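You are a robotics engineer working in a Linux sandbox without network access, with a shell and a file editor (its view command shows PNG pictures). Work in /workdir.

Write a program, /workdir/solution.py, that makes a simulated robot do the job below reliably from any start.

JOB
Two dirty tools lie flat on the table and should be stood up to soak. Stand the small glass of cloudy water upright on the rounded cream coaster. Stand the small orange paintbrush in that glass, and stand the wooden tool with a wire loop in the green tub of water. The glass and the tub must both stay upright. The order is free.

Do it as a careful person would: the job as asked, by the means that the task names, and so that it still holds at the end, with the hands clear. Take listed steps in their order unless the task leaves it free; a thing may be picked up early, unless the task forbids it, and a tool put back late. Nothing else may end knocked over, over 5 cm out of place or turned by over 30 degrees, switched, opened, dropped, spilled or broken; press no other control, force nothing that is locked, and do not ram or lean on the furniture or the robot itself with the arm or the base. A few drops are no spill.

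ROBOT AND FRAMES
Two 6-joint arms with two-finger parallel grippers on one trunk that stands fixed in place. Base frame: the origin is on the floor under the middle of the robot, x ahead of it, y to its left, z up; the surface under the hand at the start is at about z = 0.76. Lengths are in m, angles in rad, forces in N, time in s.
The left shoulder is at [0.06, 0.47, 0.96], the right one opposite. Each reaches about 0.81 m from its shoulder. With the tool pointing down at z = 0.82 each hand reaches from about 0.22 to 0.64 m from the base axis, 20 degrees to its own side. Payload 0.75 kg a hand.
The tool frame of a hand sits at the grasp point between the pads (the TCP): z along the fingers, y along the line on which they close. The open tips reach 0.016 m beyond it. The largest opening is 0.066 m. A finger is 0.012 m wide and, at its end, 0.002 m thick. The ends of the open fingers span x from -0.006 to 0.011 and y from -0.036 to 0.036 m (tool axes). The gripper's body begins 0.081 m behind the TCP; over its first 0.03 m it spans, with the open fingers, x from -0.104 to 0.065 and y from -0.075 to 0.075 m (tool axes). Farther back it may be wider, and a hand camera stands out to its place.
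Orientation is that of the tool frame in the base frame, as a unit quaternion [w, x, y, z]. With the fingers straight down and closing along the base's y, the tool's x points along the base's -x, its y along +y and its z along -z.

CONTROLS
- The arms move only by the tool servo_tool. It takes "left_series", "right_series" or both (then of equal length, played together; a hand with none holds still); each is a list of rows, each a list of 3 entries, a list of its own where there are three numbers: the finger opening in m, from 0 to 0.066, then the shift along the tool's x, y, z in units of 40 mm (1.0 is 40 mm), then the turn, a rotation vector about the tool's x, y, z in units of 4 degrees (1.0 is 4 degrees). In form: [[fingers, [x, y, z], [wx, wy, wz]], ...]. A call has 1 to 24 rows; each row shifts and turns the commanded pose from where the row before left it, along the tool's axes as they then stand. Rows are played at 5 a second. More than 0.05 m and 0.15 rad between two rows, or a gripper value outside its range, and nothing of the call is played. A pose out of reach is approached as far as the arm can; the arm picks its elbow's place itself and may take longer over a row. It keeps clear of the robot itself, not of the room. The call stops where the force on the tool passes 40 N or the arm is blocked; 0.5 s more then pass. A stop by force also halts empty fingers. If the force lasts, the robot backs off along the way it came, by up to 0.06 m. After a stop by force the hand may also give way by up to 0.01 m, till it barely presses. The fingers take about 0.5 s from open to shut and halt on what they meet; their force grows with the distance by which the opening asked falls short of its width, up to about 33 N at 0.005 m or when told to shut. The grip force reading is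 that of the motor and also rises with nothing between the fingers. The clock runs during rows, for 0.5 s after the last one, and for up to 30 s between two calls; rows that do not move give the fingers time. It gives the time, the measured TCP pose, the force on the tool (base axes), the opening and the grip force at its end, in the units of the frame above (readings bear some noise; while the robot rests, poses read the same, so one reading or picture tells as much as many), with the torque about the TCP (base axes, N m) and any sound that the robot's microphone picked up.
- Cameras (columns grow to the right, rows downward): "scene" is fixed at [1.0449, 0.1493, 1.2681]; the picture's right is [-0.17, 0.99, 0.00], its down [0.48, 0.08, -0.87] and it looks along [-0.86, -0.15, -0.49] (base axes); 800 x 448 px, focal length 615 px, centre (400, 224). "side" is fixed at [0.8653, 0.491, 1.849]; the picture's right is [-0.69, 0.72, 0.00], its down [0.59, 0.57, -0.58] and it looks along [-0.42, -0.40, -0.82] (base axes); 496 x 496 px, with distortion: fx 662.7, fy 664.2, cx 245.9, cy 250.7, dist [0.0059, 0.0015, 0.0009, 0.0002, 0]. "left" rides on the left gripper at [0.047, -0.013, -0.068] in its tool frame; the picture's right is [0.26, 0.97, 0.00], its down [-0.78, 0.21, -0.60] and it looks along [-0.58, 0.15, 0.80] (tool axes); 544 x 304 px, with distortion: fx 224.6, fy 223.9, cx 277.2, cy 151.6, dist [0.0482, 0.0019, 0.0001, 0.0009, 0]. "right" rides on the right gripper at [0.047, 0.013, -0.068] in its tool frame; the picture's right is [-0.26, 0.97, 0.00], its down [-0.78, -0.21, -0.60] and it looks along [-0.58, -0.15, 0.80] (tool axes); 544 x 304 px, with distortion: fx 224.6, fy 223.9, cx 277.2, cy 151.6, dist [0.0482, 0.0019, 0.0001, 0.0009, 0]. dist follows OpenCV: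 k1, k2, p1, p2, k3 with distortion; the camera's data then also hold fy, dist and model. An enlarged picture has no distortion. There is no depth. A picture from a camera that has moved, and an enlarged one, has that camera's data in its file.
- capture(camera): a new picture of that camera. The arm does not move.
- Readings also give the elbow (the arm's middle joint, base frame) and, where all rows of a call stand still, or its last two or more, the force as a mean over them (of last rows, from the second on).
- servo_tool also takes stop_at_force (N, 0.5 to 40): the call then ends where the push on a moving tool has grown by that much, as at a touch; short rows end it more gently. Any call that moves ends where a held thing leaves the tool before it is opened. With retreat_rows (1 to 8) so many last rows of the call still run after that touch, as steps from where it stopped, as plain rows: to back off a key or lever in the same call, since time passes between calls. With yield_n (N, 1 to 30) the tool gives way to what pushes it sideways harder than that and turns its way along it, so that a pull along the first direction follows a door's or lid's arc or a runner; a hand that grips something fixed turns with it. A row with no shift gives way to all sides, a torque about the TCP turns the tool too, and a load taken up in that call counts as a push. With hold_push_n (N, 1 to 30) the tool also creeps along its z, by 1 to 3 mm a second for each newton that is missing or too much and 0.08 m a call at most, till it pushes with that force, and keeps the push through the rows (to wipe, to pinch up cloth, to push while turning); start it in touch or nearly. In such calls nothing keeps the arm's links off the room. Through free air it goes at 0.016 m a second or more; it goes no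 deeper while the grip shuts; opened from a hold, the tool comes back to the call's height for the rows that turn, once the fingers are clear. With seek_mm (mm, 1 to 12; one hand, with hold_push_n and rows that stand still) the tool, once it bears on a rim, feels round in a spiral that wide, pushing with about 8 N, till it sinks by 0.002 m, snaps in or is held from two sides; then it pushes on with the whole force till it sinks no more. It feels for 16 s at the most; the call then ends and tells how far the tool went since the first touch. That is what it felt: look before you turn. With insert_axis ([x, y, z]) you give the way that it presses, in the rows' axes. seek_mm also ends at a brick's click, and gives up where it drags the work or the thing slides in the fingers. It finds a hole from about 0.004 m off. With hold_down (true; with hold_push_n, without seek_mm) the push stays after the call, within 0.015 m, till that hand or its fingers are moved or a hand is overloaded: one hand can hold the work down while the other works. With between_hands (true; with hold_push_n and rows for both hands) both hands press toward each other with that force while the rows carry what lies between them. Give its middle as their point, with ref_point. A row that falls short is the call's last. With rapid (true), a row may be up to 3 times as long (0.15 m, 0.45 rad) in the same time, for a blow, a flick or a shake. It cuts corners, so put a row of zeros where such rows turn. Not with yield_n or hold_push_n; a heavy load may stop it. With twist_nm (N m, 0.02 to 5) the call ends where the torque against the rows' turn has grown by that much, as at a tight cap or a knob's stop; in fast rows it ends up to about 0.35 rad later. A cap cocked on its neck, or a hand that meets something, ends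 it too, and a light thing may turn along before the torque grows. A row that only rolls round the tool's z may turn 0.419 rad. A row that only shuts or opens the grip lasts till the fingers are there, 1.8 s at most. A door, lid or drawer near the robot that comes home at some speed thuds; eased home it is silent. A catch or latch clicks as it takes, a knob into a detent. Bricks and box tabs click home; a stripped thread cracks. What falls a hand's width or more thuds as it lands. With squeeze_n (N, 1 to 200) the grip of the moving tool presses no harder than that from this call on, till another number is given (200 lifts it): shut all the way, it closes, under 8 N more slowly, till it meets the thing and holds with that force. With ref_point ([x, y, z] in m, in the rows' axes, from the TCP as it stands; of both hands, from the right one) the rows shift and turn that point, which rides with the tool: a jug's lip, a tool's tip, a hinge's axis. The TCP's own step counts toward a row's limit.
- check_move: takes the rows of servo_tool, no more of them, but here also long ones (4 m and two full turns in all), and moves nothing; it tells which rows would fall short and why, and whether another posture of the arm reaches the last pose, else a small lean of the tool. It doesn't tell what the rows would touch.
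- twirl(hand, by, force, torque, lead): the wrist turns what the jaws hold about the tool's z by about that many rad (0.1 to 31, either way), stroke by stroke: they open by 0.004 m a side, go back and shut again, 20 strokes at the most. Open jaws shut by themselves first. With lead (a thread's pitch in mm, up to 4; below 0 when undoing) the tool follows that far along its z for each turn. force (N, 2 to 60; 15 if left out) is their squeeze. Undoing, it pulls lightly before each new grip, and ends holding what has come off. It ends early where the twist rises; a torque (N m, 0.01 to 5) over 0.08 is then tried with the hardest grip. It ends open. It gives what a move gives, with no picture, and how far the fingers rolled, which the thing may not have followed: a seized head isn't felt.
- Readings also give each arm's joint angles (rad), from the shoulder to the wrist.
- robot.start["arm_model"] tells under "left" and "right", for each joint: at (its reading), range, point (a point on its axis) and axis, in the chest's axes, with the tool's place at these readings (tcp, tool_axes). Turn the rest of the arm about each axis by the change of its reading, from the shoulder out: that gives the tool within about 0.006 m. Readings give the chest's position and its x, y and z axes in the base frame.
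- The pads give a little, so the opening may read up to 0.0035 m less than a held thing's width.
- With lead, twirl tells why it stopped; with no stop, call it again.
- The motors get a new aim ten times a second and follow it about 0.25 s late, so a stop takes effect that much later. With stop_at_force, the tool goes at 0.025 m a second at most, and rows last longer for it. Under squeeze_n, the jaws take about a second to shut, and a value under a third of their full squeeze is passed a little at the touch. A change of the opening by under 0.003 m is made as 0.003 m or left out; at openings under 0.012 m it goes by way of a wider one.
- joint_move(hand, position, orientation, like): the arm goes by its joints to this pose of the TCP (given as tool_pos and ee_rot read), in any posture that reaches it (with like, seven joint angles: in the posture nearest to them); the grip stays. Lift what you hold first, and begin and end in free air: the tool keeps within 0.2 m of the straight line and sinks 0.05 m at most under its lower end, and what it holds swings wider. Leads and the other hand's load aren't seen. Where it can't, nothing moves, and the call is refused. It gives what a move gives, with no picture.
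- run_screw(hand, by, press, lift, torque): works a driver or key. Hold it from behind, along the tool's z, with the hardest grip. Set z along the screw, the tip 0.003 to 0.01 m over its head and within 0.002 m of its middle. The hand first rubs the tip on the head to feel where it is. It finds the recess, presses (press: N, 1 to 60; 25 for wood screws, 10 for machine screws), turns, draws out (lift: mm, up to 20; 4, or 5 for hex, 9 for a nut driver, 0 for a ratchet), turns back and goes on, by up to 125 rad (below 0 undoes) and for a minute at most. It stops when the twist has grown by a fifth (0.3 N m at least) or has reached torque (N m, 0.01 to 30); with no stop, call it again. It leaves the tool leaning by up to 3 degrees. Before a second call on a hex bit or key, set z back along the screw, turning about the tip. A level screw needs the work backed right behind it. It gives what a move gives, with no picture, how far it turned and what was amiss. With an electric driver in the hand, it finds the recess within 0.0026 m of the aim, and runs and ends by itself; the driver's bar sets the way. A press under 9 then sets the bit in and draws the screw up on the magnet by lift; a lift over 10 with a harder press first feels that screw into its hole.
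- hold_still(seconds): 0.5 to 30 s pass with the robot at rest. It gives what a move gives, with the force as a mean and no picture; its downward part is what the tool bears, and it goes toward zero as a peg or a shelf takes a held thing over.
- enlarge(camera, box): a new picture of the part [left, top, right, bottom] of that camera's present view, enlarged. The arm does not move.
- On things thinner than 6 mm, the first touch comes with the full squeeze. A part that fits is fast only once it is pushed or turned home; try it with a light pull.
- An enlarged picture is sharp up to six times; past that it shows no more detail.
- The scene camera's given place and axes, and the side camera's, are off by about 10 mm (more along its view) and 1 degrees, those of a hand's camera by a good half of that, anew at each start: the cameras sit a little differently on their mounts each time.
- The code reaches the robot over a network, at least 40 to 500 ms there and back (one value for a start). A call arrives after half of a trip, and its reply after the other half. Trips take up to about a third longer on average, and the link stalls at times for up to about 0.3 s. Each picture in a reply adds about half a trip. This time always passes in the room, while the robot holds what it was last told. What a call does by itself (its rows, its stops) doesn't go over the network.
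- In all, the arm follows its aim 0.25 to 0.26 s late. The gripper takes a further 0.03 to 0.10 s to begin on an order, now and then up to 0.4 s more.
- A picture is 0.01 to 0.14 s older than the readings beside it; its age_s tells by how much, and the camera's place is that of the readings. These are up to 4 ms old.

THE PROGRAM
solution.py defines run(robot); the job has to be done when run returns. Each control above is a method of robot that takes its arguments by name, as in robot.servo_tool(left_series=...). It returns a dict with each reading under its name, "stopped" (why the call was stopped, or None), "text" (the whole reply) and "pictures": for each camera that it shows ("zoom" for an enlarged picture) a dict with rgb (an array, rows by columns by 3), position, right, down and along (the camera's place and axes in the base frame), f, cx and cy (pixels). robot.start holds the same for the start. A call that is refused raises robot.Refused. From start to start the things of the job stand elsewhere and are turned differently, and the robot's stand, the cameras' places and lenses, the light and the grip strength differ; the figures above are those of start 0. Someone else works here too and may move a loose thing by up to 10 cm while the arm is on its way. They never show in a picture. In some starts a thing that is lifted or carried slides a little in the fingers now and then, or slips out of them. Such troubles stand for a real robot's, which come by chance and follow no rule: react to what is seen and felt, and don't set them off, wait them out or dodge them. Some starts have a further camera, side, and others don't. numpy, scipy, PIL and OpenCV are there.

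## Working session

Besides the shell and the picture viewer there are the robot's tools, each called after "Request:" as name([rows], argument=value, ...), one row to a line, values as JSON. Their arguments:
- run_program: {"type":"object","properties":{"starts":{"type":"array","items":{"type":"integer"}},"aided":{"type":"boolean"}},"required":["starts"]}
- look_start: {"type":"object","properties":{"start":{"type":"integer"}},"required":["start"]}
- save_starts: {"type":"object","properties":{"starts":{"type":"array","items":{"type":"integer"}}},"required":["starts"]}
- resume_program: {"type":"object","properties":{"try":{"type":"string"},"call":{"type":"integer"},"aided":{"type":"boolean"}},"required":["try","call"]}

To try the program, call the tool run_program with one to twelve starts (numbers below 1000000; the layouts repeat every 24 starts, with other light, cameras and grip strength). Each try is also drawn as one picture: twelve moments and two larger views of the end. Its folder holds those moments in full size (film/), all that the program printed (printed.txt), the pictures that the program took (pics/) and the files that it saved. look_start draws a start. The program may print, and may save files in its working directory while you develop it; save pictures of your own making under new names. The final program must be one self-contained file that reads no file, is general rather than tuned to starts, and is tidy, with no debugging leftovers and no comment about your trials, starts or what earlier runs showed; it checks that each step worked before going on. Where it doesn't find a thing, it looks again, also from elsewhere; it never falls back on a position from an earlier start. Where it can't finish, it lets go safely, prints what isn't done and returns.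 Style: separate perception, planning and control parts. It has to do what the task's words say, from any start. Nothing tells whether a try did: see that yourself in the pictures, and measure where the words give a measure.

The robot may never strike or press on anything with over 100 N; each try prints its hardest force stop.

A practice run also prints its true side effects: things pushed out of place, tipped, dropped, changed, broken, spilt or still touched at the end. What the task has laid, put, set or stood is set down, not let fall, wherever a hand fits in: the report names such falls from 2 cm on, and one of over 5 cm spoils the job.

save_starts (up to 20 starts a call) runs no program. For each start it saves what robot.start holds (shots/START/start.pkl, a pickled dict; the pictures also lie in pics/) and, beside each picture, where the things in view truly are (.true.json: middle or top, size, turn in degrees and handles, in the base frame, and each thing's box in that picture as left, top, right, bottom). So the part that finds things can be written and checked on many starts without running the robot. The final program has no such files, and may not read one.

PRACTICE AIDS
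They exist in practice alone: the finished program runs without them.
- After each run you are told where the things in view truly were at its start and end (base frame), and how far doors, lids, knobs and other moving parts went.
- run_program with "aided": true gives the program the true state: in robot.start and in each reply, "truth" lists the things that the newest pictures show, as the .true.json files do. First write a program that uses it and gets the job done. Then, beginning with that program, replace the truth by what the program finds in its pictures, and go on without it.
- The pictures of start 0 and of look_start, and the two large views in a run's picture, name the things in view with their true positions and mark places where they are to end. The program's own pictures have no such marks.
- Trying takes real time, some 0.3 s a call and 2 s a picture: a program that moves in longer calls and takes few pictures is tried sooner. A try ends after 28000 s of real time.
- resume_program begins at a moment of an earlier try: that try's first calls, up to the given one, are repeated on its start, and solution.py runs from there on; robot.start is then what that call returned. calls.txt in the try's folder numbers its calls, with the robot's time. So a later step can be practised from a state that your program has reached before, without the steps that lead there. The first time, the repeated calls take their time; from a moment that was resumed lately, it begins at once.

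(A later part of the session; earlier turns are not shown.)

Request:
run_program(starts=[240,241,242,243,244,245,246,247,248,249,250,251])

```text
start 240: the program ran to its end; ended at 403 s after 387 calls; force stops 0; side effects: none; picture: runs/023_start240/film.png
truly, at the start (base frame, m): small glass middle [0.574, -0.072, 0.785], turned -102.0 degrees; round clay coaster middle [0.3, -0.037, 0.764], turned 163.0 degrees; small paintbrush middle [0.458, -0.107, 0.762], turned 39.0 degrees; wire loop tool middle [0.341, -0.2, 0.766], turned -19.0 degrees; clay reclaim tub middle [0.551, 0.215, 0.793], turned 170.0 degrees; clear plastic film middle [0.388, 0.201, 0.773], its own corners [[0.304, 0.271, 0.76], [0.291, 0.151, 0.76], [0.472, 0.131, 0.76], [0.486, 0.248, 0.76]], 99% lying open; clear parts tray middle [0.386, 0.195, 0.769], turned -90.0 degrees; instruction leaflet middle [0.377, 0.189, 0.76], its own corners [[0.288, 0.247, 0.76], [0.308, 0.109, 0.76], [0.466, 0.132, 0.76], [0.446, 0.27, 0.76]], 100% lying open; lid middle [0.672, 0.209, 0.88], turned -96.0 degrees; used paper towel middle [0.344, 0.397, 0.765], its own corners [[0.296, 0.427, 0.763], [0.342, 0.34, 0.765], [0.392, 0.366, 0.763], [0.347, 0.454, 0.764]], 100% lying open; used paper towel middle [0.335, 0.421, 0.77], its own corners [[0.29, 0.483, 0.769], [0.352, 0.345, 0.768], [0.379, 0.359, 0.771], [0.317, 0.497, 0.771]], 90% lying open; vitamin bottle middle [0.672, 0.209, 0.823], turned -96.0 degrees; vase shaping guide middle [0.366, 0.467, 0.767], turned -90.0 degrees; wheel speed dial middle [0.412, 0.481, 0.799], turned to 0.0 degrees (shut 0.0, open 180.0); cardboard box middle [0.426, 0.486, 0.801], turned -71.0 degrees; clay press middle [0.538,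 0.421, 0.788], turned -71.0 degrees
truly, at the end (base frame, m): small glass middle [0.304, -0.038, 0.793], turned -132.0 degrees; round clay coaster middle [0.3, -0.037, 0.764], turned 163.0 degrees; small paintbrush middle [0.298, -0.029, 0.81], turned -60.0 degrees; wire loop tool middle [0.56, 0.232, 0.813], turned -108.0 degrees; clay reclaim tub middle [0.551, 0.215, 0.793], turned 170.0 degrees; wheel head middle [0.408, 0.546, 0.841], turned -90.0 degrees; wheel speed dial middle [0.412, 0.481, 0.799], turned to 0.0 degrees (shut 0.0, open 180.0); wheel spindle middle [0.408, 0.546, 0.832], turned to -0.0 degrees (shut 0.0, open 360.0); used paper towel middle [0.335, 0.421, 0.77], its own corners [[0.29, 0.483, 0.769], [0.352, 0.345, 0.768], [0.379, 0.359, 0.771], [0.317, 0.497, 0.771]], 90% lying open; used paper towel middle [0.344, 0.397, 0.765], its own corners [[0.296, 0.427, 0.763], [0.342, 0.34, 0.765], [0.392, 0.366, 0.763], [0.347, 0.454, 0.764]], 100% lying open; splash pan middle [0.408, 0.546, 0.827], turned -79.0 degrees; cardboard box middle [0.426, 0.486, 0.801], turned -71.0 degrees; vase shaping guide middle [0.366, 0.467, 0.767], turned -90.0 degrees; bowl shaping guide middle [0.381, 0.481, 0.767], turned -90.0 degrees; mini pottery wheel middle [0.408, 0.546, 0.796], turned -79.0 degrees; smeared foil scrap middle [0.291, 0.529, 0.764], its own corners [[0.269, 0.557, 0.763], [0.275, 0.497, 0.763], [0.313, 0.501, 0.763], [0.307, 0.561, 0.763]], 100% lying open
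truly, parts that move: wheel speed dial turns from 0 (shut) to 180 (open) degrees: 0 at the start, 0 to 0 on the way, 0 at the end; wheel spindle turns from 0 (shut) to 360 (open) degrees: -0 at the start, -0 to -0 on the way, -0 at the end

start 241: the program ran to its end; ended at 426 s after 391 calls; force stops 0; side effects: none; picture: runs/023_start241/film.png
truly, at the start (base frame, m): small glass middle [0.444, -0.017, 0.785], turned -85.0 degrees; round clay coaster middle [0.293, 0.039, 0.764], turned -94.0 degrees; small paintbrush middle [0.446, -0.124, 0.762], turned 72.0 degrees; wire loop tool middle [0.306, -0.051, 0.766], turned -179.0 degrees; clay reclaim tub middle [0.544, 0.066, 0.793], turned 164.0 degrees; clear plastic film middle [0.388, 0.201, 0.773], its own corners [[0.304, 0.271, 0.76], [0.291, 0.151, 0.76], [0.472, 0.131, 0.76], [0.486, 0.248, 0.76]], 99% lying open; clear parts tray middle [0.386, 0.195, 0.769], turned -90.0 degrees; instruction leaflet middle [0.377, 0.189, 0.76], its own corners [[0.288, 0.247, 0.76], [0.308, 0.109, 0.76], [0.466, 0.132, 0.76], [0.446, 0.27, 0.76]], 100% lying open; used paper towel middle [0.344, 0.397, 0.765], its own corners [[0.296, 0.427, 0.763], [0.342, 0.34, 0.765], [0.392, 0.366, 0.763], [0.347, 0.454, 0.764]], 100% lying open; used paper towel middle [0.335, 0.421, 0.77], its own corners [[0.29, 0.483, 0.769], [0.352, 0.345, 0.768], [0.379, 0.359, 0.771], [0.317, 0.497, 0.771]], 90% lying open; lid middle [0.672, 0.209, 0.88], turned -96.0 degrees; vitamin bottle middle [0.672, 0.209, 0.823], turned -96.0 degrees; vase shaping guide middle [0.366, 0.467, 0.767], turned -90.0 degrees; wheel speed dial middle [0.412, 0.481, 0.799], turned to 0.0 degrees (shut 0.0, open 180.0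); cardboard box middle [0.426, 0.486, 0.801], turned -71.0 degrees; bowl shaping guide middle [0.381, 0.481, 0.767], turned -90.0 degrees
truly, at the end (base frame, m): small glass middle [0.294, 0.041, 0.793], turned -93.0 degrees; round clay coaster middle [0.293, 0.039, 0.764], turned -94.0 degrees; small paintbrush middle [0.262, 0.004, 0.762], turned -70.0 degrees; wire loop tool middle [0.563, 0.066, 0.813], turned 178.0 degrees; clay reclaim tub middle [0.544, 0.066, 0.793], turned 164.0 degrees; wheel head middle [0.408, 0.546, 0.841], turned -90.0 degrees; wheel spindle middle [0.408, 0.546, 0.832], turned to -0.0 degrees (shut 0.0, open 360.0); wheel speed dial middle [0.412, 0.481, 0.799], turned to 0.0 degrees (shut 0.0, open 180.0); used paper towel middle [0.335, 0.421, 0.77], its own corners [[0.29, 0.483, 0.769], [0.352, 0.345, 0.768], [0.379, 0.359, 0.771], [0.317, 0.497, 0.771]], 90% lying open; splash pan middle [0.408, 0.546, 0.827], turned -79.0 degrees; used paper towel middle [0.344, 0.397, 0.765], its own corners [[0.296, 0.427, 0.763], [0.342, 0.34, 0.765], [0.392, 0.366, 0.763], [0.347, 0.454, 0.764]], 100% lying open; cardboard box middle [0.426, 0.486, 0.801], turned -71.0 degrees; vase shaping guide middle [0.366, 0.467, 0.767], turned -90.0 degrees; bowl shaping guide middle [0.381, 0.481, 0.767], turned -90.0 degrees; mini pottery wheel middle [0.408, 0.546, 0.796], turned -79.0 degrees; smeared foil scrap middle [0.291, 0.529, 0.764], its own corners [[0.269, 0.557, 0.763], [0.275, 0.497, 0.763], [0.313, 0.501, 0.763], [0.307, 0.561, 0.763]], 100% lying open
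truly, parts that move: wheel speed dial turns from 0 (shut) to 180 (open) degrees: 0 at the start, 0 to 0 on the way, 0 at the end; wheel spindle turns from 0 (shut) to 360 (open) degrees: -0 at the start, -0 to -0 on the way, -0 at the end
Trying again: the right arm stopped: stopped in row 9 (right hand): the held thing left the tool; the commanded pose is now the measured one.
Trying again: the left arm stopped: stopped in row 10 (left hand): the held thing left the tool; the commanded pose is now the measured one.
Trying again: the paintbrush is not where it was.

start 242: the program ran to its end; ended at 503 s after 494 calls; force stops 0; side effects: none; picture: runs/023_start242/film.png
truly, at the start (base frame, m): small glass middle [0.353, -0.03, 0.785], turned -176.0 degrees; round clay coaster middle [0.384, 0.115, 0.764], turned 74.0 degrees; small paintbrush middle [0.47, -0.054, 0.762], turned -160.0 degrees; wire loop tool middle [0.321, -0.136, 0.766], turned 44.0 degrees; clay reclaim tub middle [0.565, 0.049, 0.793], turned -130.0 degrees; clear plastic film middle [0.338, 0.251, 0.773], its own corners [[0.254, 0.321, 0.76], [0.241, 0.201, 0.76], [0.422, 0.181, 0.76], [0.436, 0.298, 0.76]], 99% lying open; clear parts tray middle [0.336, 0.245, 0.769], turned -90.0 degrees; instruction leaflet middle [0.327, 0.239, 0.76], its own corners [[0.238, 0.297, 0.76], [0.258, 0.159, 0.76], [0.416, 0.182, 0.76], [0.396, 0.32, 0.76]], 100% lying open; lid middle [0.622, 0.259, 0.88], turned -96.0 degrees; vitamin bottle middle [0.622, 0.259, 0.823], turned -96.0 degrees; used paper towel middle [0.294, 0.447, 0.765], its own corners [[0.246, 0.478, 0.763], [0.291, 0.39, 0.765], [0.342, 0.416, 0.763], [0.297, 0.504, 0.764]], 100% lying open
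truly, at the end (base frame, m): small glass middle [0.385, 0.111, 0.793], turned -176.0 degrees; round clay coaster middle [0.384, 0.115, 0.764], turned 74.0 degrees; small paintbrush middle [0.394, 0.116, 0.81], turned -152.0 degrees; wire loop tool middle [0.575, 0.031, 0.814], turned 123.0 degrees; clay reclaim tub middle [0.565, 0.049, 0.793], turned -130.0 degrees; wheel speed dial middle [0.362, 0.531, 0.799], turned to 0.0 degrees (shut 0.0, open 180.0); used paper towel middle [0.294, 0.447, 0.765], its own corners [[0.246, 0.478, 0.763], [0.291, 0.39, 0.765], [0.342, 0.416, 0.763], [0.297, 0.504, 0.764]], 100% lying open; wheel head middle [0.358, 0.596, 0.841], turned -90.0 degrees; used paper towel middle [0.284, 0.471, 0.77], its own corners [[0.239, 0.533, 0.769], [0.302, 0.395, 0.768], [0.329, 0.409, 0.771], [0.266, 0.547, 0.771]], 90% lying open; cardboard box middle [0.376, 0.536, 0.801], turned -71.0 degrees; clear plastic film middle [0.338, 0.251, 0.773], its own corners [[0.254, 0.321, 0.76], [0.241, 0.201, 0.76], [0.422, 0.181, 0.76], [0.436, 0.298, 0.76]], 99% lying open; splash pan middle [0.358, 0.596, 0.827], turned -79.0 degrees; vase shaping guide middle [0.316, 0.517, 0.767], turned -90.0 degrees; clear parts tray middle [0.336, 0.245, 0.769], turned -90.0 degrees; bowl shaping guide middle [0.331, 0.532, 0.767], turned -90.0 degrees; instruction leaflet middle [0.327, 0.239, 0.76], its own corners [[0.238, 0.297, 0.76], [0.258, 0.159, 0.76], [0.416, 0.182, 0.76], [0.396, 0.32, 0.76]], 100% lying open
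truly, parts that move: wheel speed dial turns from 0 (shut) to 180 (open) degrees: 0 at the start, 0 to 0 on the way, 0 at the end; tea light carton lid turns from 0 (shut) to 170 (open) degrees: -0 at the start, -0 to -0 on the way, -0 at the end
Trying again: the paintbrush is not in the right hand.

start 243: the program ran to its end; ended at 401 s after 305 calls; force stops 0; side effects: none; picture: runs/023_start243/film.png
truly, at the start (base frame, m): small glass middle [0.482, -0.057, 0.785], turned -53.0 degrees; round clay coaster middle [0.34, 0.113, 0.764], turned 82.0 degrees; small paintbrush middle [0.389, 0.011, 0.762], turned 90.0 degrees; wire loop tool middle [0.303, -0.042, 0.766], turned 31.0 degrees; clay reclaim tub middle [0.565, 0.13, 0.793], turned 137.0 degrees; clear plastic film middle [0.338, 0.251, 0.773], its own corners [[0.254, 0.321, 0.76], [0.241, 0.201, 0.76], [0.422, 0.181, 0.76], [0.436, 0.298, 0.76]], 99% lying open; clear parts tray middle [0.336, 0.245, 0.769], turned -90.0 degrees; instruction leaflet middle [0.327, 0.239, 0.76], its own corners [[0.238, 0.297, 0.76], [0.258, 0.159, 0.76], [0.416, 0.182, 0.76], [0.396, 0.32, 0.76]], 100% lying open; lid middle [0.622, 0.259, 0.88], turned -96.0 degrees; vitamin bottle middle [0.622, 0.259, 0.823], turned -96.0 degrees; used paper towel middle [0.294, 0.447, 0.765], its own corners [[0.246, 0.478, 0.763], [0.291, 0.39, 0.765], [0.342, 0.416, 0.763], [0.297, 0.504, 0.764]], 100% lying open; used paper towel middle [0.284, 0.471, 0.77], its own corners [[0.239, 0.533, 0.769], [0.302, 0.395, 0.768], [0.329, 0.409, 0.771], [0.266, 0.547, 0.771]], 90% lying open
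truly, at the end (base frame, m): small glass middle [0.34, 0.111, 0.793], turned -69.0 degrees; round clay coaster middle [0.34, 0.113, 0.764], turned 82.0 degrees; small paintbrush middle [0.341, 0.122, 0.81], turned -90.0 degrees; wire loop tool middle [0.585, 0.128, 0.814], turned -176.0 degrees; clay reclaim tub middle [0.565, 0.13, 0.793], turned 137.0 degrees; wheel speed dial middle [0.362, 0.531, 0.799], turned to 0.0 degrees (shut 0.0, open 180.0); wheel head middle [0.358, 0.596, 0.841], turned -90.0 degrees; used paper towel middle [0.294, 0.447, 0.765], its own corners [[0.246, 0.478, 0.763], [0.291, 0.39, 0.765], [0.342, 0.416, 0.763], [0.297, 0.504, 0.764]], 100% lying open; used paper towel middle [0.284, 0.471, 0.77], its own corners [[0.239, 0.533, 0.769], [0.302, 0.395, 0.768], [0.329, 0.409, 0.771], [0.266, 0.547, 0.771]], 90% lying open; wheel spindle middle [0.358, 0.596, 0.832], turned to -0.0 degrees (shut 0.0, open 360.0); cardboard box middle [0.376, 0.536, 0.801], turned -71.0 degrees; splash pan middle [0.358, 0.596, 0.827], turned -79.0 degrees; clear plastic film middle [0.338, 0.251, 0.773], its own corners [[0.254, 0.321, 0.76], [0.241, 0.201, 0.76], [0.422, 0.181, 0.76], [0.436, 0.298, 0.76]], 99% lying open; vase shaping guide middle [0.316, 0.517, 0.767], turned -90.0 degrees; clear parts tray middle [0.336, 0.245, 0.769], turned -90.0 degrees; bowl shaping guide middle [0.331, 0.532, 0.767], turned -90.0 degrees
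truly, parts that move: wheel speed dial turns from 0 (shut) to 180 (open) degrees: 0 at the start, 0 to 0 on the way, 0 at the end; wheel spindle turns from 0 (shut) to 360 (open) degrees: -0 at the start, -0 to -0 on the way, -0 at the end; tea light carton lid turns from 0 (shut) to 170 (open) degrees: -0 at the start, -0 to -0 on the way, -0 at the end

start 244: the program ran to its end; ended at 382 s after 377 calls; force stops 0; side effects: none; picture: runs/023_start244/film.png
truly, at the start (base frame, m): small glass middle [0.507, -0.033, 0.785], turned 37.0 degrees; round clay coaster middle [0.283, 0.115, 0.764], turned -163.0 degrees; small paintbrush middle [0.399, -0.163, 0.762], turned -57.0 degrees; wire loop tool middle [0.296, -0.121, 0.766], turned 49.0 degrees; clay reclaim tub middle [0.554, 0.142, 0.793], turned 179.0 degrees; clear plastic film middle [0.338, 0.251, 0.773], its own corners [[0.254, 0.321, 0.76], [0.241, 0.201, 0.76], [0.422, 0.181, 0.76], [0.436, 0.298, 0.76]], 99% lying open; clear parts tray middle [0.336, 0.245, 0.769], turned -90.0 degrees; instruction leaflet middle [0.327, 0.239, 0.76], its own corners [[0.238, 0.297, 0.76], [0.258, 0.159, 0.76], [0.416, 0.182, 0.76], [0.396, 0.32, 0.76]], 100% lying open; lid middle [0.622, 0.259, 0.88], turned -96.0 degrees
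truly, at the end (base frame, m): small glass middle [0.285, 0.113, 0.793], turned 68.0 degrees; round clay coaster middle [0.283, 0.115, 0.764], turned -163.0 degrees; small paintbrush middle [0.28, 0.122, 0.81], turned -61.0 degrees; wire loop tool middle [0.556, 0.123, 0.813], turned 92.0 degrees; clay reclaim tub middle [0.554, 0.142, 0.793], turned 179.0 degrees; wheel speed dial middle [0.362, 0.531, 0.799], turned to 0.0 degrees (shut 0.0, open 180.0); wheel head middle [0.358, 0.596, 0.841], turned -90.0 degrees; used paper towel middle [0.294, 0.447, 0.765], its own corners [[0.246, 0.477, 0.763], [0.292, 0.39, 0.765], [0.342, 0.416, 0.763], [0.297, 0.504, 0.764]], 100% lying open; used paper towel middle [0.285, 0.471, 0.77], its own corners [[0.24, 0.533, 0.769], [0.302, 0.395, 0.768], [0.329, 0.409, 0.771], [0.267, 0.547, 0.771]], 90% lying open; cardboard box middle [0.376, 0.536, 0.801], turned -71.0 degrees; clay mould tube middle [0.471, 0.445, 0.784], turned -90.0 degrees; splash pan middle [0.358, 0.596, 0.827], turned -79.0 degrees; clear plastic film middle [0.338, 0.251, 0.773], its own corners [[0.254, 0.321, 0.76], [0.241, 0.201, 0.76], [0.422, 0.181, 0.76], [0.436, 0.298, 0.76]], 99% lying open; vase shaping guide middle [0.316, 0.517, 0.767], turned -90.0 degrees; clear parts tray middle [0.336, 0.245, 0.769], turned -90.0 degrees; bowl shaping guide middle [0.331, 0.531, 0.767], turned -90.0 degrees
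truly, parts that move: wheel speed dial turns from 0 (shut) to 180 (open) degrees: 0 at the start, 0 to 0 on the way, 0 at the end; wheel spindle turns from 0 (shut) to 360 (open) degrees: -0 at the start, -0 to -0 on the way, -0 at the end

start 245: the program ran to its end; ended at 769 s after 651 calls; force stops 0; side effects: none; picture: runs/023_start245/film.png
truly, at the start (base frame, m): small glass middle [0.387, -0.063, 0.785], turned -17.0 degrees; round clay coaster middle [0.292, 0.111, 0.764], turned 13.0 degrees; small paintbrush middle [0.488, -0.05, 0.762], turned -151.0 degrees; wire loop tool middle [0.25, -0.137, 0.766], turned 96.0 degrees; clay reclaim tub middle [0.42, 0.097, 0.793], turned 113.0 degrees; clear plastic film middle [0.338, 0.251, 0.773], its own corners [[0.254, 0.321, 0.76], [0.241, 0.201, 0.76], [0.422, 0.181, 0.76], [0.436, 0.298, 0.76]], 99% lying open; clear parts tray middle [0.336, 0.245, 0.769], turned -90.0 degrees; instruction leaflet middle [0.327, 0.239, 0.76], its own corners [[0.238, 0.297, 0.76], [0.258, 0.159, 0.76], [0.416, 0.182, 0.76], [0.396, 0.32, 0.76]], 100% lying open; lid middle [0.622, 0.259, 0.88], turned -96.0 degrees; vitamin bottle middle [0.622, 0.259, 0.823], turned -96.0 degrees; used paper towel middle [0.294, 0.447, 0.765], its own corners [[0.246, 0.477, 0.763], [0.292, 0.39, 0.765], [0.342, 0.416, 0.763], [0.297, 0.504, 0.764]], 100% lying open
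truly, at the end (base frame, m): small glass middle [0.293, 0.111, 0.793], turned -18.0 degrees; round clay coaster middle [0.292, 0.111, 0.764], turned 13.0 degrees; small paintbrush middle [0.301, 0.118, 0.81], turned -151.0 degrees; wire loop tool middle [0.434, 0.11, 0.816], turned -134.0 degrees; clay reclaim tub middle [0.417, 0.095, 0.793], turned 113.0 degrees; wheel speed dial middle [0.362, 0.531, 0.799], turned to 0.0 degrees (shut 0.0, open 180.0); used paper towel middle [0.294, 0.447, 0.765], its own corners [[0.246, 0.477, 0.763], [0.292, 0.39, 0.765], [0.342, 0.416, 0.763], [0.297, 0.504, 0.764]], 100% lying open; used paper towel middle [0.285, 0.471, 0.77], its own corners [[0.24, 0.533, 0.769], [0.302, 0.395, 0.768], [0.329, 0.409, 0.771], [0.267, 0.547, 0.771]], 90% lying open; clear plastic film middle [0.346, 0.267, 0.77], its own corners [[0.278, 0.351, 0.76], [0.245, 0.236, 0.761], [0.412, 0.181, 0.762], [0.439, 0.297, 0.761]], 94% lying open; cardboard box middle [0.376, 0.536, 0.801], turned -71.0 degrees; splash pan middle [0.358, 0.596, 0.827], turned -79.0 degrees; clay mould tube middle [0.471, 0.445, 0.784], turned -90.0 degrees; vase shaping guide middle [0.316, 0.517, 0.767], turned -90.0 degrees; clear parts tray middle [0.335, 0.245, 0.769], turned -90.0 degrees; bowl shaping guide middle [0.331, 0.531, 0.767], turned -90.0 degrees; instruction leaflet middle [0.325, 0.24, 0.76], its own corners [[0.235, 0.297, 0.76], [0.257, 0.159, 0.76], [0.415, 0.183, 0.76], [0.393, 0.322, 0.76]], 100% lying open
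truly, parts that move: wheel speed dial turns from 0 (shut) to 180 (open) degrees: 0 at the start, 0 to 0 on the way, 0 at the end
Trying again: the wire loop tool is not where it was.
Trying again: the left arm stopped: stopped in row 15 (left hand): the held thing left the tool; the commanded pose is now the measured one.
Trying again: the wire loop tool is not where it was.

start 246: the program ran to its end; ended at 634 s after 618 calls; force stops 0; side effects: none; picture: runs/023_start246/film.png
truly, at the start (base frame, m): small glass middle [0.452, -0.099, 0.785], turned -57.0 degrees; round clay coaster middle [0.386, 0.111, 0.764], turned -177.0 degrees; small paintbrush middle [0.423, -0.17, 0.762], turned -10.0 degrees; wire loop tool middle [0.303, -0.01, 0.766], turned 90.0 degrees; clay reclaim tub middle [0.518, 0.137, 0.793], turned -39.0 degrees; clear plastic film middle [0.338, 0.251, 0.773], its own corners [[0.254, 0.321, 0.76], [0.241, 0.201, 0.76], [0.422, 0.181, 0.76], [0.436, 0.298, 0.76]], 99% lying open; clear parts tray middle [0.336, 0.245, 0.769], turned -90.0 degrees; instruction leaflet middle [0.327, 0.239, 0.76], its own corners [[0.238, 0.297, 0.76], [0.258, 0.159, 0.76], [0.416, 0.182, 0.76], [0.396, 0.32, 0.76]], 100% lying open; lid middle [0.622, 0.259, 0.88], turned -96.0 degrees
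truly, at the end (base frame, m): small glass middle [0.387, 0.114, 0.793], turned -94.0 degrees; round clay coaster middle [0.386, 0.111, 0.764], turned -177.0 degrees; small paintbrush middle [0.372, 0.244, 0.78], turned -77.0 degrees; wire loop tool middle [0.526, 0.117, 0.815], turned 104.0 degrees; clay reclaim tub middle [0.518, 0.137, 0.793], turned -39.0 degrees; wheel speed dial middle [0.362, 0.531, 0.799], turned to 0.0 degrees (shut 0.0, open 180.0); wheel head middle [0.358, 0.596, 0.841], turned -90.0 degrees; used paper towel middle [0.294, 0.447, 0.765], its own corners [[0.246, 0.478, 0.763], [0.291, 0.39, 0.765], [0.342, 0.416, 0.763], [0.297, 0.504, 0.764]], 100% lying open; used paper towel middle [0.284, 0.471, 0.77], its own corners [[0.239, 0.533, 0.769], [0.302, 0.395, 0.768], [0.329, 0.409, 0.771], [0.266, 0.547, 0.771]], 90% lying open; cardboard box middle [0.376, 0.536, 0.801], turned -71.0 degrees; clear plastic film middle [0.339, 0.256, 0.772], its own corners [[0.252, 0.322, 0.76], [0.244, 0.203, 0.76], [0.425, 0.189, 0.76], [0.435, 0.307, 0.76]], 99% lying open; splash pan middle [0.358, 0.596, 0.827], turned -79.0 degrees; vase shaping guide middle [0.316, 0.517, 0.767], turned -90.0 degrees; clear parts tray middle [0.335, 0.247, 0.769], turned -89.0 degrees; bowl shaping guide middle [0.331, 0.532, 0.767], turned -90.0 degrees; instruction leaflet middle [0.327, 0.24, 0.76], its own corners [[0.238, 0.297, 0.76], [0.258, 0.159, 0.76], [0.417, 0.182, 0.76], [0.396, 0.321, 0.76]], 100% lying open
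truly, parts that move: wheel speed dial turns from 0 (shut) to 180 (open) degrees: 0 at the start, 0 to 0 on the way, 0 at the end; wheel spindle turns from 0 (shut) to 360 (open) degrees: -0 at the start, -0 to -0 on the way, -0 at the end
Trying again: the right arm stopped: stopped in row 3 (right hand): the held thing left the tool; the commanded pose is now the measured one.
Trying again: the right arm stopped: stopped in row 14 (right hand): the held thing left the tool; the commanded pose is now the measured one.
Not done: the paintbrush was not seen standing on or in the glass.

start 247: the program ran to its end; ended at 449 s after 355 calls; force stops 0; side effects: none; picture: runs/023_start247/film.png
truly, at the start (base frame, m): small glass middle [0.476, -0.057, 0.785], turned 23.0 degrees; round clay coaster middle [0.34, 0.099, 0.764], turned 97.0 degrees; small paintbrush middle [0.431, -0.168, 0.762], turned 32.0 degrees; wire loop tool middle [0.247, -0.09, 0.766], turned 103.0 degrees; clay reclaim tub middle [0.555, 0.087, 0.793], turned 68.0 degrees; clear plastic film middle [0.338, 0.251, 0.773], its own corners [[0.254, 0.321, 0.76], [0.241, 0.201, 0.76], [0.422, 0.181, 0.76], [0.436, 0.298, 0.76]], 99% lying open; clear parts tray middle [0.336, 0.245, 0.769], turned -90.0 degrees; instruction leaflet middle [0.327, 0.239, 0.76], its own corners [[0.238, 0.297, 0.76], [0.258, 0.159, 0.76], [0.416, 0.182, 0.76], [0.396, 0.32, 0.76]], 100% lying open; lid middle [0.622, 0.259, 0.88], turned -96.0 degrees; vitamin bottle middle [0.622, 0.259, 0.823], turned -96.0 degrees; used paper towel middle [0.294, 0.447, 0.765], its own corners [[0.246, 0.478, 0.763], [0.291, 0.39, 0.765], [0.342, 0.416, 0.763], [0.297, 0.504, 0.764]], 100%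 lying open; clay mould tube middle [0.471, 0.445, 0.784], turned -90.0 degrees
truly, at the end (base frame, m): small glass middle [0.342, 0.098, 0.793], turned 23.0 degrees; round clay coaster middle [0.34, 0.099, 0.764], turned 97.0 degrees; small paintbrush middle [0.341, 0.108, 0.81], turned -82.0 degrees; wire loop tool middle [0.56, 0.069, 0.813], turned 102.0 degrees; clay reclaim tub middle [0.555, 0.087, 0.793], turned 68.0 degrees; wheel speed dial middle [0.362, 0.531, 0.799], turned to 0.0 degrees (shut 0.0, open 180.0); wheel head middle [0.358, 0.596, 0.841], turned -90.0 degrees; used paper towel middle [0.294, 0.447, 0.765], its own corners [[0.246, 0.478, 0.763], [0.291, 0.39, 0.765], [0.342, 0.416, 0.763], [0.297, 0.504, 0.764]], 100% lying open; used paper towel middle [0.284, 0.471, 0.77], its own corners [[0.239, 0.533, 0.769], [0.302, 0.395, 0.768], [0.329, 0.409, 0.771], [0.266, 0.547, 0.771]], 90% lying open; cardboard box middle [0.376, 0.536, 0.801], turned -71.0 degrees; clay mould tube middle [0.471, 0.445, 0.784], turned -90.0 degrees; splash pan middle [0.358, 0.596, 0.827], turned -79.0 degrees; clear plastic film middle [0.338, 0.251, 0.773], its own corners [[0.254, 0.321, 0.76], [0.241, 0.201, 0.76], [0.422, 0.181, 0.76], [0.436, 0.298, 0.76]], 99% lying open; vase shaping guide middle [0.316, 0.517, 0.767], turned -90.0 degrees; clear parts tray middle [0.336, 0.245, 0.769], turned -90.0 degrees; bowl shaping guide middle [0.331, 0.532, 0.767], turned -90.0 degrees
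truly, parts that move: wheel speed dial turns from 0 (shut) to 180 (open) degrees: 0 at the start, 0 to 0 on the way, 0 at the end; tea light carton lid turns from 0 (shut) to 170 (open) degrees: -0 at the start, -0 to -0 on the way, -0 at the end
Trying again: the right arm stopped: stopped in row 7 (right hand): the held thing left the tool; the commanded pose is now the measured one.

start 248: the program ran to its end; ended at 455 s after 425 calls; force stops 0; side effects: none; picture: runs/023_start248/film.png
truly, at the start (base frame, m): small glass middle [0.536, -0.139, 0.785], turned -151.0 degrees; round clay coaster middle [0.398, 0.067, 0.764], turned -78.0 degrees; small paintbrush middle [0.447, -0.07, 0.762], turned -109.0 degrees; wire loop tool middle [0.301, -0.165, 0.766], turned 178.0 degrees; clay reclaim tub middle [0.543, 0.09, 0.793], turned -164.0 degrees; clear plastic film middle [0.388, 0.201, 0.773], its own corners [[0.304, 0.271, 0.76], [0.291, 0.151, 0.76], [0.472, 0.131, 0.76], [0.486, 0.248, 0.76]], 99% lying open; clear parts tray middle [0.386, 0.195, 0.769], turned -90.0 degrees; instruction leaflet middle [0.377, 0.189, 0.76], its own corners [[0.288, 0.247, 0.76], [0.308, 0.109, 0.76], [0.466, 0.132, 0.76], [0.446, 0.27, 0.76]], 100% lying open; lid middle [0.672, 0.209, 0.88], turned -96.0 degrees; vitamin bottle middle [0.672, 0.209, 0.823], turned -96.0 degrees; used paper towel middle [0.344, 0.397, 0.765], its own corners [[0.296, 0.427, 0.763], [0.342, 0.34, 0.765], [0.392, 0.366, 0.763], [0.347, 0.454, 0.764]], 100% lying open; used paper towel middle [0.335, 0.421, 0.77], its own corners [[0.29, 0.483, 0.769], [0.352, 0.345, 0.768], [0.379, 0.359, 0.771], [0.317, 0.497, 0.771]], 90% lying open
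truly, at the end (base frame, m): small glass middle [0.399, 0.065, 0.793], turned -151.0 degrees; round clay coaster middle [0.398, 0.067, 0.764], turned -78.0 degrees; small paintbrush middle [0.409, 0.068, 0.81], turned -171.0 degrees; wire loop tool middle [0.564, 0.086, 0.814], turned 164.0 degrees; clay reclaim tub middle [0.543, 0.09, 0.793], turned -164.0 degrees; wheel head middle [0.408, 0.546, 0.841], turned -90.0 degrees; used paper towel middle [0.335, 0.421, 0.77], its own corners [[0.29, 0.483, 0.769], [0.352, 0.345, 0.768], [0.379, 0.359, 0.771], [0.317, 0.497, 0.771]], 90% lying open; wheel speed dial middle [0.412, 0.481, 0.799], turned to 0.0 degrees (shut 0.0, open 180.0); used paper towel middle [0.344, 0.397, 0.765], its own corners [[0.296, 0.427, 0.763], [0.342, 0.34, 0.765], [0.392, 0.366, 0.763], [0.347, 0.454, 0.764]], 100% lying open; splash pan middle [0.408, 0.546, 0.827], turned -79.0 degrees; cardboard box middle [0.426, 0.486, 0.801], turned -71.0 degrees; vase shaping guide middle [0.366, 0.467, 0.767], turned -90.0 degrees; bowl shaping guide middle [0.381, 0.481, 0.767], turned -90.0 degrees; mini pottery wheel middle [0.408, 0.546, 0.796], turned -79.0 degrees; clear plastic film middle [0.388, 0.201, 0.773], its own corners [[0.304, 0.271, 0.76], [0.291, 0.151, 0.76], [0.472, 0.131, 0.76], [0.486, 0.248, 0.76]], 99% lying open; clear parts tray middle [0.386, 0.195, 0.769], turned -90.0 degrees
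truly, parts that move: wheel speed dial turns from 0 (shut) to 180 (open) degrees: 0 at the start, 0 to 0 on the way, 0 at the end; wheel spindle turns from 0 (shut) to 360 (open) degrees: -0 at the start, -0 to -0 on the way, -0 at the end
Trying again: the wire loop tool is not where it was.

start 249: the program ran to its end; ended at 396 s after 400 calls; force stops 0; side effects: none; picture: runs/023_start249/film.png
truly, at the start (base frame, m): small glass middle [0.548, -0.192, 0.785], turned -98.0 degrees; round clay coaster middle [0.328, -0.02, 0.764], turned -117.0 degrees; small paintbrush middle [0.498, -0.269, 0.762], turned 59.0 degrees; wire loop tool middle [0.316, -0.309, 0.766], turned 5.0 degrees; clay reclaim tub middle [0.556, 0.056, 0.793], turned -19.0 degrees; clear plastic film middle [0.388, 0.101, 0.773], its own corners [[0.304, 0.171, 0.76], [0.291, 0.051, 0.76], [0.472, 0.031, 0.76], [0.486, 0.148, 0.76]], 99% lying open; clear parts tray middle [0.386, 0.095, 0.769], turned -90.0 degrees; instruction leaflet middle [0.377, 0.089, 0.76], its own corners [[0.288, 0.147, 0.76], [0.308, 0.009, 0.76], [0.466, 0.032, 0.76], [0.446, 0.17, 0.76]], 100% lying open; lid middle [0.672, 0.109, 0.88], turned -96.0 degrees; used paper towel middle [0.344, 0.297, 0.765], its own corners [[0.296, 0.328, 0.763], [0.341, 0.24, 0.765], [0.392, 0.266, 0.763], [0.347, 0.354, 0.764]], 100% lying open; vitamin bottle middle [0.672, 0.109, 0.823], turned -96.0 degrees; used paper towel middle [0.334, 0.321, 0.77], its own corners [[0.289, 0.383, 0.769], [0.352, 0.245, 0.768], [0.379, 0.259, 0.771], [0.316, 0.397, 0.771]], 90% lying open; wheel speed dial middle [0.412, 0.381, 0.799], turned to 0.0 degrees (shut 0.0, open 180.0); vase shaping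 guide middle [0.366, 0.367, 0.767], turned -90.0 degrees; cardboard box middle [0.426, 0.386, 0.801], turned -71.0 degrees; clay press middle [0.538, 0.321, 0.788], turned -71.0 degrees
truly, at the end (base frame, m): small glass middle [0.33, -0.018, 0.793], turned -99.0 degrees; round clay coaster middle [0.328, -0.02, 0.764], turned -117.0 degrees; small paintbrush middle [0.323, -0.01, 0.81], turned -50.0 degrees; wire loop tool middle [0.574, 0.066, 0.814], turned -154.0 degrees; clay reclaim tub middle [0.556, 0.056, 0.793], turned -19.0 degrees; wheel head middle [0.408, 0.446, 0.841], turned -90.0 degrees; splash pan middle [0.408, 0.446, 0.827], turned -79.0 degrees; wheel speed dial middle [0.412, 0.381, 0.799], turned to 0.0 degrees (shut 0.0, open 180.0); mini pottery wheel middle [0.408, 0.446, 0.796], turned -79.0 degrees; cardboard box middle [0.426, 0.386, 0.801], turned -71.0 degrees; vase shaping guide middle [0.366, 0.367, 0.767], turned -90.0 degrees; used paper towel middle [0.334, 0.321, 0.77], its own corners [[0.289, 0.383, 0.769], [0.352, 0.245, 0.768], [0.379, 0.259, 0.771], [0.316, 0.397, 0.771]], 90% lying open; bowl shaping guide middle [0.381, 0.382, 0.767], turned -90.0 degrees; smeared foil scrap middle [0.291, 0.429, 0.764], its own corners [[0.269, 0.457, 0.763], [0.275, 0.397, 0.763], [0.313, 0.401, 0.763], [0.307, 0.461, 0.763]], 100% lying open; clay comb middle [0.34, 0.444, 0.764], turned -90.0 degrees; used paper towel middle [0.344, 0.297, 0.765], its own corners [[0.296, 0.328, 0.763], [0.341, 0.24, 0.765], [0.392, 0.266, 0.763], [0.347, 0.354, 0.764]], 100% lying open
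truly, parts that move: wheel speed dial turns from 0 (shut) to 180 (open) degrees: 0 at the start, 0 to 0 on the way, 0 at the end

start 250: the program ran to its end; ended at 446 s after 323 calls; force stops 0; side effects: none; picture: runs/023_start250/film.png
truly, at the start (base frame, m): small glass middle [0.468, 0.017, 0.785], turned 50.0 degrees; round clay coaster middle [0.352, -0.001, 0.764], turned 115.0 degrees; small paintbrush middle [0.376, -0.086, 0.762], turned -2.0 degrees; wire loop tool middle [0.23, -0.112, 0.766], turned -94.0 degrees; clay reclaim tub middle [0.57, 0.117, 0.793], turned 115.0 degrees; clear plastic film middle [0.338, 0.251, 0.773], its own corners [[0.254, 0.321, 0.76], [0.241, 0.201, 0.76], [0.422, 0.181, 0.76], [0.436, 0.298, 0.76]], 99% lying open; clear parts tray middle [0.336, 0.245, 0.769], turned -90.0 degrees; instruction leaflet middle [0.327, 0.239, 0.76], its own corners [[0.238, 0.297, 0.76], [0.258, 0.159, 0.76], [0.416, 0.182, 0.76], [0.396, 0.32, 0.76]], 100% lying open; lid middle [0.622, 0.259, 0.88], turned -96.0 degrees; vitamin bottle middle [0.622, 0.259, 0.823], turned -96.0 degrees; used paper towel middle [0.294, 0.447, 0.765], its own corners [[0.246, 0.478, 0.763], [0.291, 0.39, 0.765], [0.342, 0.416, 0.763], [0.297, 0.504, 0.764]], 100% lying open; used paper towel middle [0.284, 0.471, 0.77], its own corners [[0.239, 0.533, 0.769], [0.302, 0.395, 0.768], [0.329, 0.409, 0.771], [0.266, 0.547, 0.771]], 90% lying open
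truly, at the end (base frame, m): small glass middle [0.352, -0.005, 0.793], turned 50.0 degrees; round clay coaster middle [0.352, -0.001, 0.764], turned 115.0 degrees; small paintbrush middle [0.346, 0.004, 0.81], turned -61.0 degrees; wire loop tool middle [0.59, 0.123, 0.814], turned -167.0 degrees; clay reclaim tub middle [0.57, 0.117, 0.793], turned 114.0 degrees; wheel speed dial middle [0.362, 0.531, 0.799], turned to 0.0 degrees (shut 0.0, open 180.0); wheel head middle [0.358, 0.596, 0.841], turned -90.0 degrees; used paper towel middle [0.294, 0.447, 0.765], its own corners [[0.246, 0.478, 0.763], [0.291, 0.39, 0.765], [0.342, 0.416, 0.763], [0.297, 0.504, 0.764]], 100% lying open; used paper towel middle [0.284, 0.471, 0.77], its own corners [[0.239, 0.533, 0.769], [0.302, 0.395, 0.768], [0.329, 0.409, 0.771], [0.266, 0.547, 0.771]], 90% lying open; cardboard box middle [0.376, 0.536, 0.801], turned -71.0 degrees; clear plastic film middle [0.338, 0.251, 0.773], its own corners [[0.254, 0.321, 0.76], [0.241, 0.201, 0.76], [0.422, 0.181, 0.76], [0.436, 0.298, 0.76]], 99% lying open; splash pan middle [0.358, 0.596, 0.827], turned -79.0 degrees; vase shaping guide middle [0.316, 0.517, 0.767], turned -90.0 degrees; clear parts tray middle [0.336, 0.245, 0.769], turned -90.0 degrees; bowl shaping guide middle [0.331, 0.532, 0.767], turned -90.0 degrees; instruction leaflet middle [0.327, 0.239, 0.76], its own corners [[0.238, 0.297, 0.76], [0.258, 0.159, 0.76], [0.416, 0.182, 0.76], [0.396, 0.32, 0.76]], 100% lying open
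truly, parts that move: wheel speed dial turns from 0 (shut) to 180 (open) degrees: 0 at the start, 0 to 0 on the way, 0 at the end; wheel spindle turns from 0 (shut) to 360 (open) degrees: -0 at the start, -0 to -0 on the way, -0 at the end; tea light carton lid turns from 0 (shut) to 170 (open) degrees: -0 at the start, -0 to -0 on the way, -0 at the end

start 251: the program ran to its end; ended at 465 s after 308 calls; force stops 0; side effects: none; picture: runs/023_start251/film.png
truly, at the start (base frame, m): small glass middle [0.402, 0.047, 0.785], turned 15.0 degrees; round clay coaster middle [0.229, 0.0, 0.764], turned -85.0 degrees; small paintbrush middle [0.525, -0.154, 0.762], turned -158.0 degrees; wire loop tool middle [0.446, -0.114, 0.766], turned 89.0 degrees; clay reclaim tub middle [0.51, 0.075, 0.793], turned -109.0 degrees; clear plastic film middle [0.338, 0.251, 0.773], its own corners [[0.254, 0.321, 0.76], [0.241, 0.201, 0.76], [0.422, 0.181, 0.76], [0.436, 0.298, 0.76]], 99% lying open; clear parts tray middle [0.336, 0.245, 0.769], turned -90.0 degrees; instruction leaflet middle [0.327, 0.239, 0.76], its own corners [[0.238, 0.297, 0.76], [0.258, 0.159, 0.76], [0.416, 0.182, 0.76], [0.396, 0.32, 0.76]], 100% lying open; lid middle [0.622, 0.259, 0.88], turned -96.0 degrees
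truly, at the end (base frame, m): small glass middle [0.23, 0.0, 0.793], turned 15.0 degrees; round clay coaster middle [0.229, 0.0, 0.764], turned -85.0 degrees; small paintbrush middle [0.221, 0.006, 0.81], turned -47.0 degrees; wire loop tool middle [0.528, 0.082, 0.813], turned -153.0 degrees; clay reclaim tub middle [0.51, 0.075, 0.793], turned -109.0 degrees; wheel speed dial middle [0.362, 0.531, 0.799], turned to 0.0 degrees (shut 0.0, open 180.0); wheel head middle [0.358, 0.596, 0.841], turned -90.0 degrees; used paper towel middle [0.294, 0.447, 0.765], its own corners [[0.246, 0.478, 0.763], [0.291, 0.39, 0.765], [0.342, 0.416, 0.763], [0.297, 0.504, 0.764]], 100% lying open; used paper towel middle [0.284, 0.471, 0.77], its own corners [[0.239, 0.533, 0.769], [0.302, 0.395, 0.768], [0.329, 0.409, 0.771], [0.266, 0.547, 0.771]], 90% lying open; cardboard box middle [0.376, 0.536, 0.801], turned -71.0 degrees; clear plastic film middle [0.338, 0.251, 0.773], its own corners [[0.254, 0.321, 0.76], [0.241, 0.201, 0.76], [0.422, 0.181, 0.76], [0.436, 0.298, 0.76]], 99% lying open; splash pan middle [0.358, 0.596, 0.827], turned -79.0 degrees; vase shaping guide middle [0.316, 0.517, 0.767], turned -90.0 degrees; clear parts tray middle [0.336, 0.245, 0.769], turned -90.0 degrees; bowl shaping guide middle [0.331, 0.532, 0.767], turned -90.0 degrees; instruction leaflet middle [0.327, 0.239, 0.76], its own corners [[0.238, 0.297, 0.76], [0.258, 0.159, 0.76], [0.416, 0.182, 0.76], [0.396, 0.32, 0.76]], 100% lying open
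truly, parts that move: wheel speed dial turns from 0 (shut) to 180 (open) degrees: 0 at the start, 0 to 0 on the way, 0 at the end; wheel spindle turns from 0 (shut) to 360 (open) degrees: -0 at the start, -0 to -0 on the way, -0 at the end
```

View /workdir/runs/023_start241/film.png

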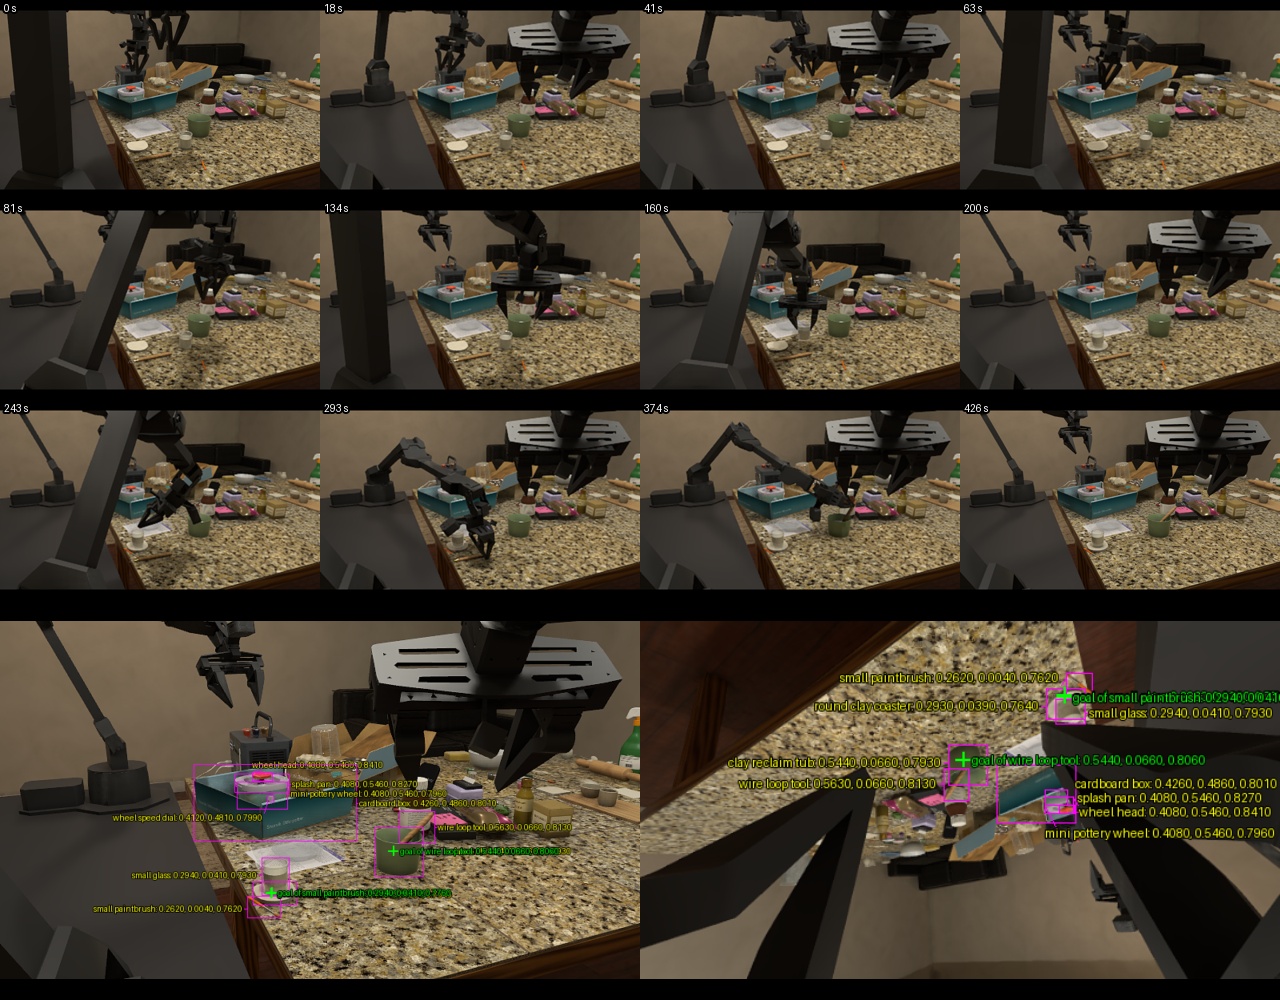

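```bash
cd /workdir/runs/023_start241; ls; ls pics | wc -l; ls pics | tail -5; grep -v enlarge calls.txt | sed -n '50,200p' | cut -c1-110 | tail -60; cat pics/$(ls pics | tail -2 | head -1) | head -c 600
```

```text
calls.txt
film
film.png
pics
printed.txt
solution.py
472
425_zoom.png
426_zoom.json
426_zoom.png
427_zoom.json
427_zoom.png
233 278.2 s servo_tool
234 282.2 s servo_tool
235 283.0 s servo_tool
240 286.5 s servo_tool
241 287.3 s servo_tool
246 289.7 s servo_tool
247 290.6 s servo_tool
248 291.4 s servo_tool
249 292.2 s servo_tool
250 293.0 s servo_tool
251 293.8 s servo_tool
252 294.9 s servo_tool
253 295.9 s servo_tool
254 296.7 s servo_tool
255 299.1 s servo_tool
256 302.5 s servo_tool
257 304.9 s servo_tool
258 307.3 s servo_tool
259 311.2 s servo_tool
260 315.0 s servo_tool
261 316.4 s servo_tool
262 317.2 s servo_tool
283 333.2 s servo_tool
284 337.1 s servo_tool
285 337.9 s servo_tool
290 341.4 s servo_tool
291 342.3 s servo_tool
296 344.7 s servo_tool
297 345.5 s servo_tool
298 346.3 s servo_tool
299 347.2 s servo_tool
300 348.0 s servo_tool
301 348.8 s servo_tool
302 349.6 s servo_tool
303 350.4 s servo_tool
304 351.3 s servo_tool
305 353.5 s servo_tool
306 356.1 s servo_tool
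307 357.1 s servo_tool
312 363.1 s servo_tool
313 364.1 s servo_tool
320 366.9 s servo_tool
321 367.9 s servo_tool
322 368.9 s servo_tool
323 373.6 s servo_tool
329 377.3 s servo_tool
330 379.9 s servo_tool
331 384.4 s servo_tool
332 388.9 s servo_tool
333 390.3 s servo_tool
334 391.1 s servo_tool
355 401.3 s servo_tool
356 404.8 s servo_tool
357 405.6 s servo_tool
362 409.0 s servo_tool
363 409.9 s servo_tool
368 413.5 s servo_tool
369 418.3 s servo_tool
370 419.7 s servo_tool
371 420.7 s servo_tool
{"position": [0.8778, -0.0678, 1.452], "right": [0.0742, 0.9972, 0.0], "down": [0.7238, -0.0538, -0.6879], "along": [-0.686, 0.051, -0.7258], "f": 4124.9, "cx": 5.7, "cy": 147.0, "age_s": 0.071}
```

Request:
save_starts(starts=[241,245,246])

```text
shots/241: start.pkl, pics/000_scene.true.json, pics/000_right.true.json, pics/000_left.true.json, pics/000_side.true.json
shots/245: start.pkl, pics/000_scene.true.json, pics/000_right.true.json, pics/000_left.true.json, pics/000_side.true.json
shots/246: start.pkl, pics/000_scene.true.json, pics/000_right.true.json, pics/000_left.true.json, pics/000_side.true.json
```

```bash
cd /workdir/runs/023_start241; ls pics | sed 's/.*_//' | sort | uniq -c; head -12 calls.txt; ls pics | head -12 | tr '\n' ' '; cat /workdir/dev/common.py | head -9; tail -30 calls.txt | tr '\n' ';'
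```

```text
      1 left.json
      1 left.png
      1 right.json
      1 right.png
      1 scene.json
      1 scene.png
      1 side.json
      1 side.png
    232 zoom.json
    232 zoom.png
1 4.6 s servo_tool
2 5.4 s servo_tool
3 10.0 s servo_tool
4 10.9 s servo_tool
5 11.0 s enlarge
6 11.2 s enlarge
7 11.4 s enlarge
8 11.6 s enlarge
9 11.8 s enlarge
10 12.0 s enlarge
11 12.2 s enlarge
12 12.4 s enlarge
000_left.json 000_left.png 000_right.json 000_right.png 000_scene.json 000_scene.png 000_side.json 000_side.png 007_zoom.json 007_zoom.png 008_zoom.json 008_zoom.png import pickle, json, glob, numpy as np, cv2, os
def load(s):
    d=pickle.load(open(f'/workdir/shots/{s}/start.pkl','rb'))
    th={}
    allth=[]
    for f in sorted(glob.glob(f'/workdir/shots/{s}/pics/*.true.json')):
        for t in json.load(open(f))['things']:
            if t['name'] not in th: th[t['name']]=t
    return d,th
362 409.0 s servo_tool;363 409.9 s servo_tool;364 410.0 s enlarge;365 410.2 s enlarge;366 410.4 s enlarge;367 410.6 s enlarge;368 413.5 s servo_tool;369 418.3 s servo_tool;370 419.7 s servo_tool;371 420.7 s servo_tool;372 420.8 s enlarge;373 421.0 s enlarge;374 421.2 s enlarge;375 421.4 s enlarge;376 421.8 s enlarge;377 422.0 s enlarge;378 422.2 s enlarge;379 422.4 s enlarge;380 422.9 s enlarge;381 423.1 s enlarge;382 423.4 s enlarge;383 423.6 s enlarge;384 424.1 s enlarge;385 424.3 s enlarge;386 424.5 s enlarge;387 424.7 s enlarge;388 425.2 s enlarge;389 425.4 s enlarge;390 425.6 s enlarge;391 425.9 s enlarge;
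```

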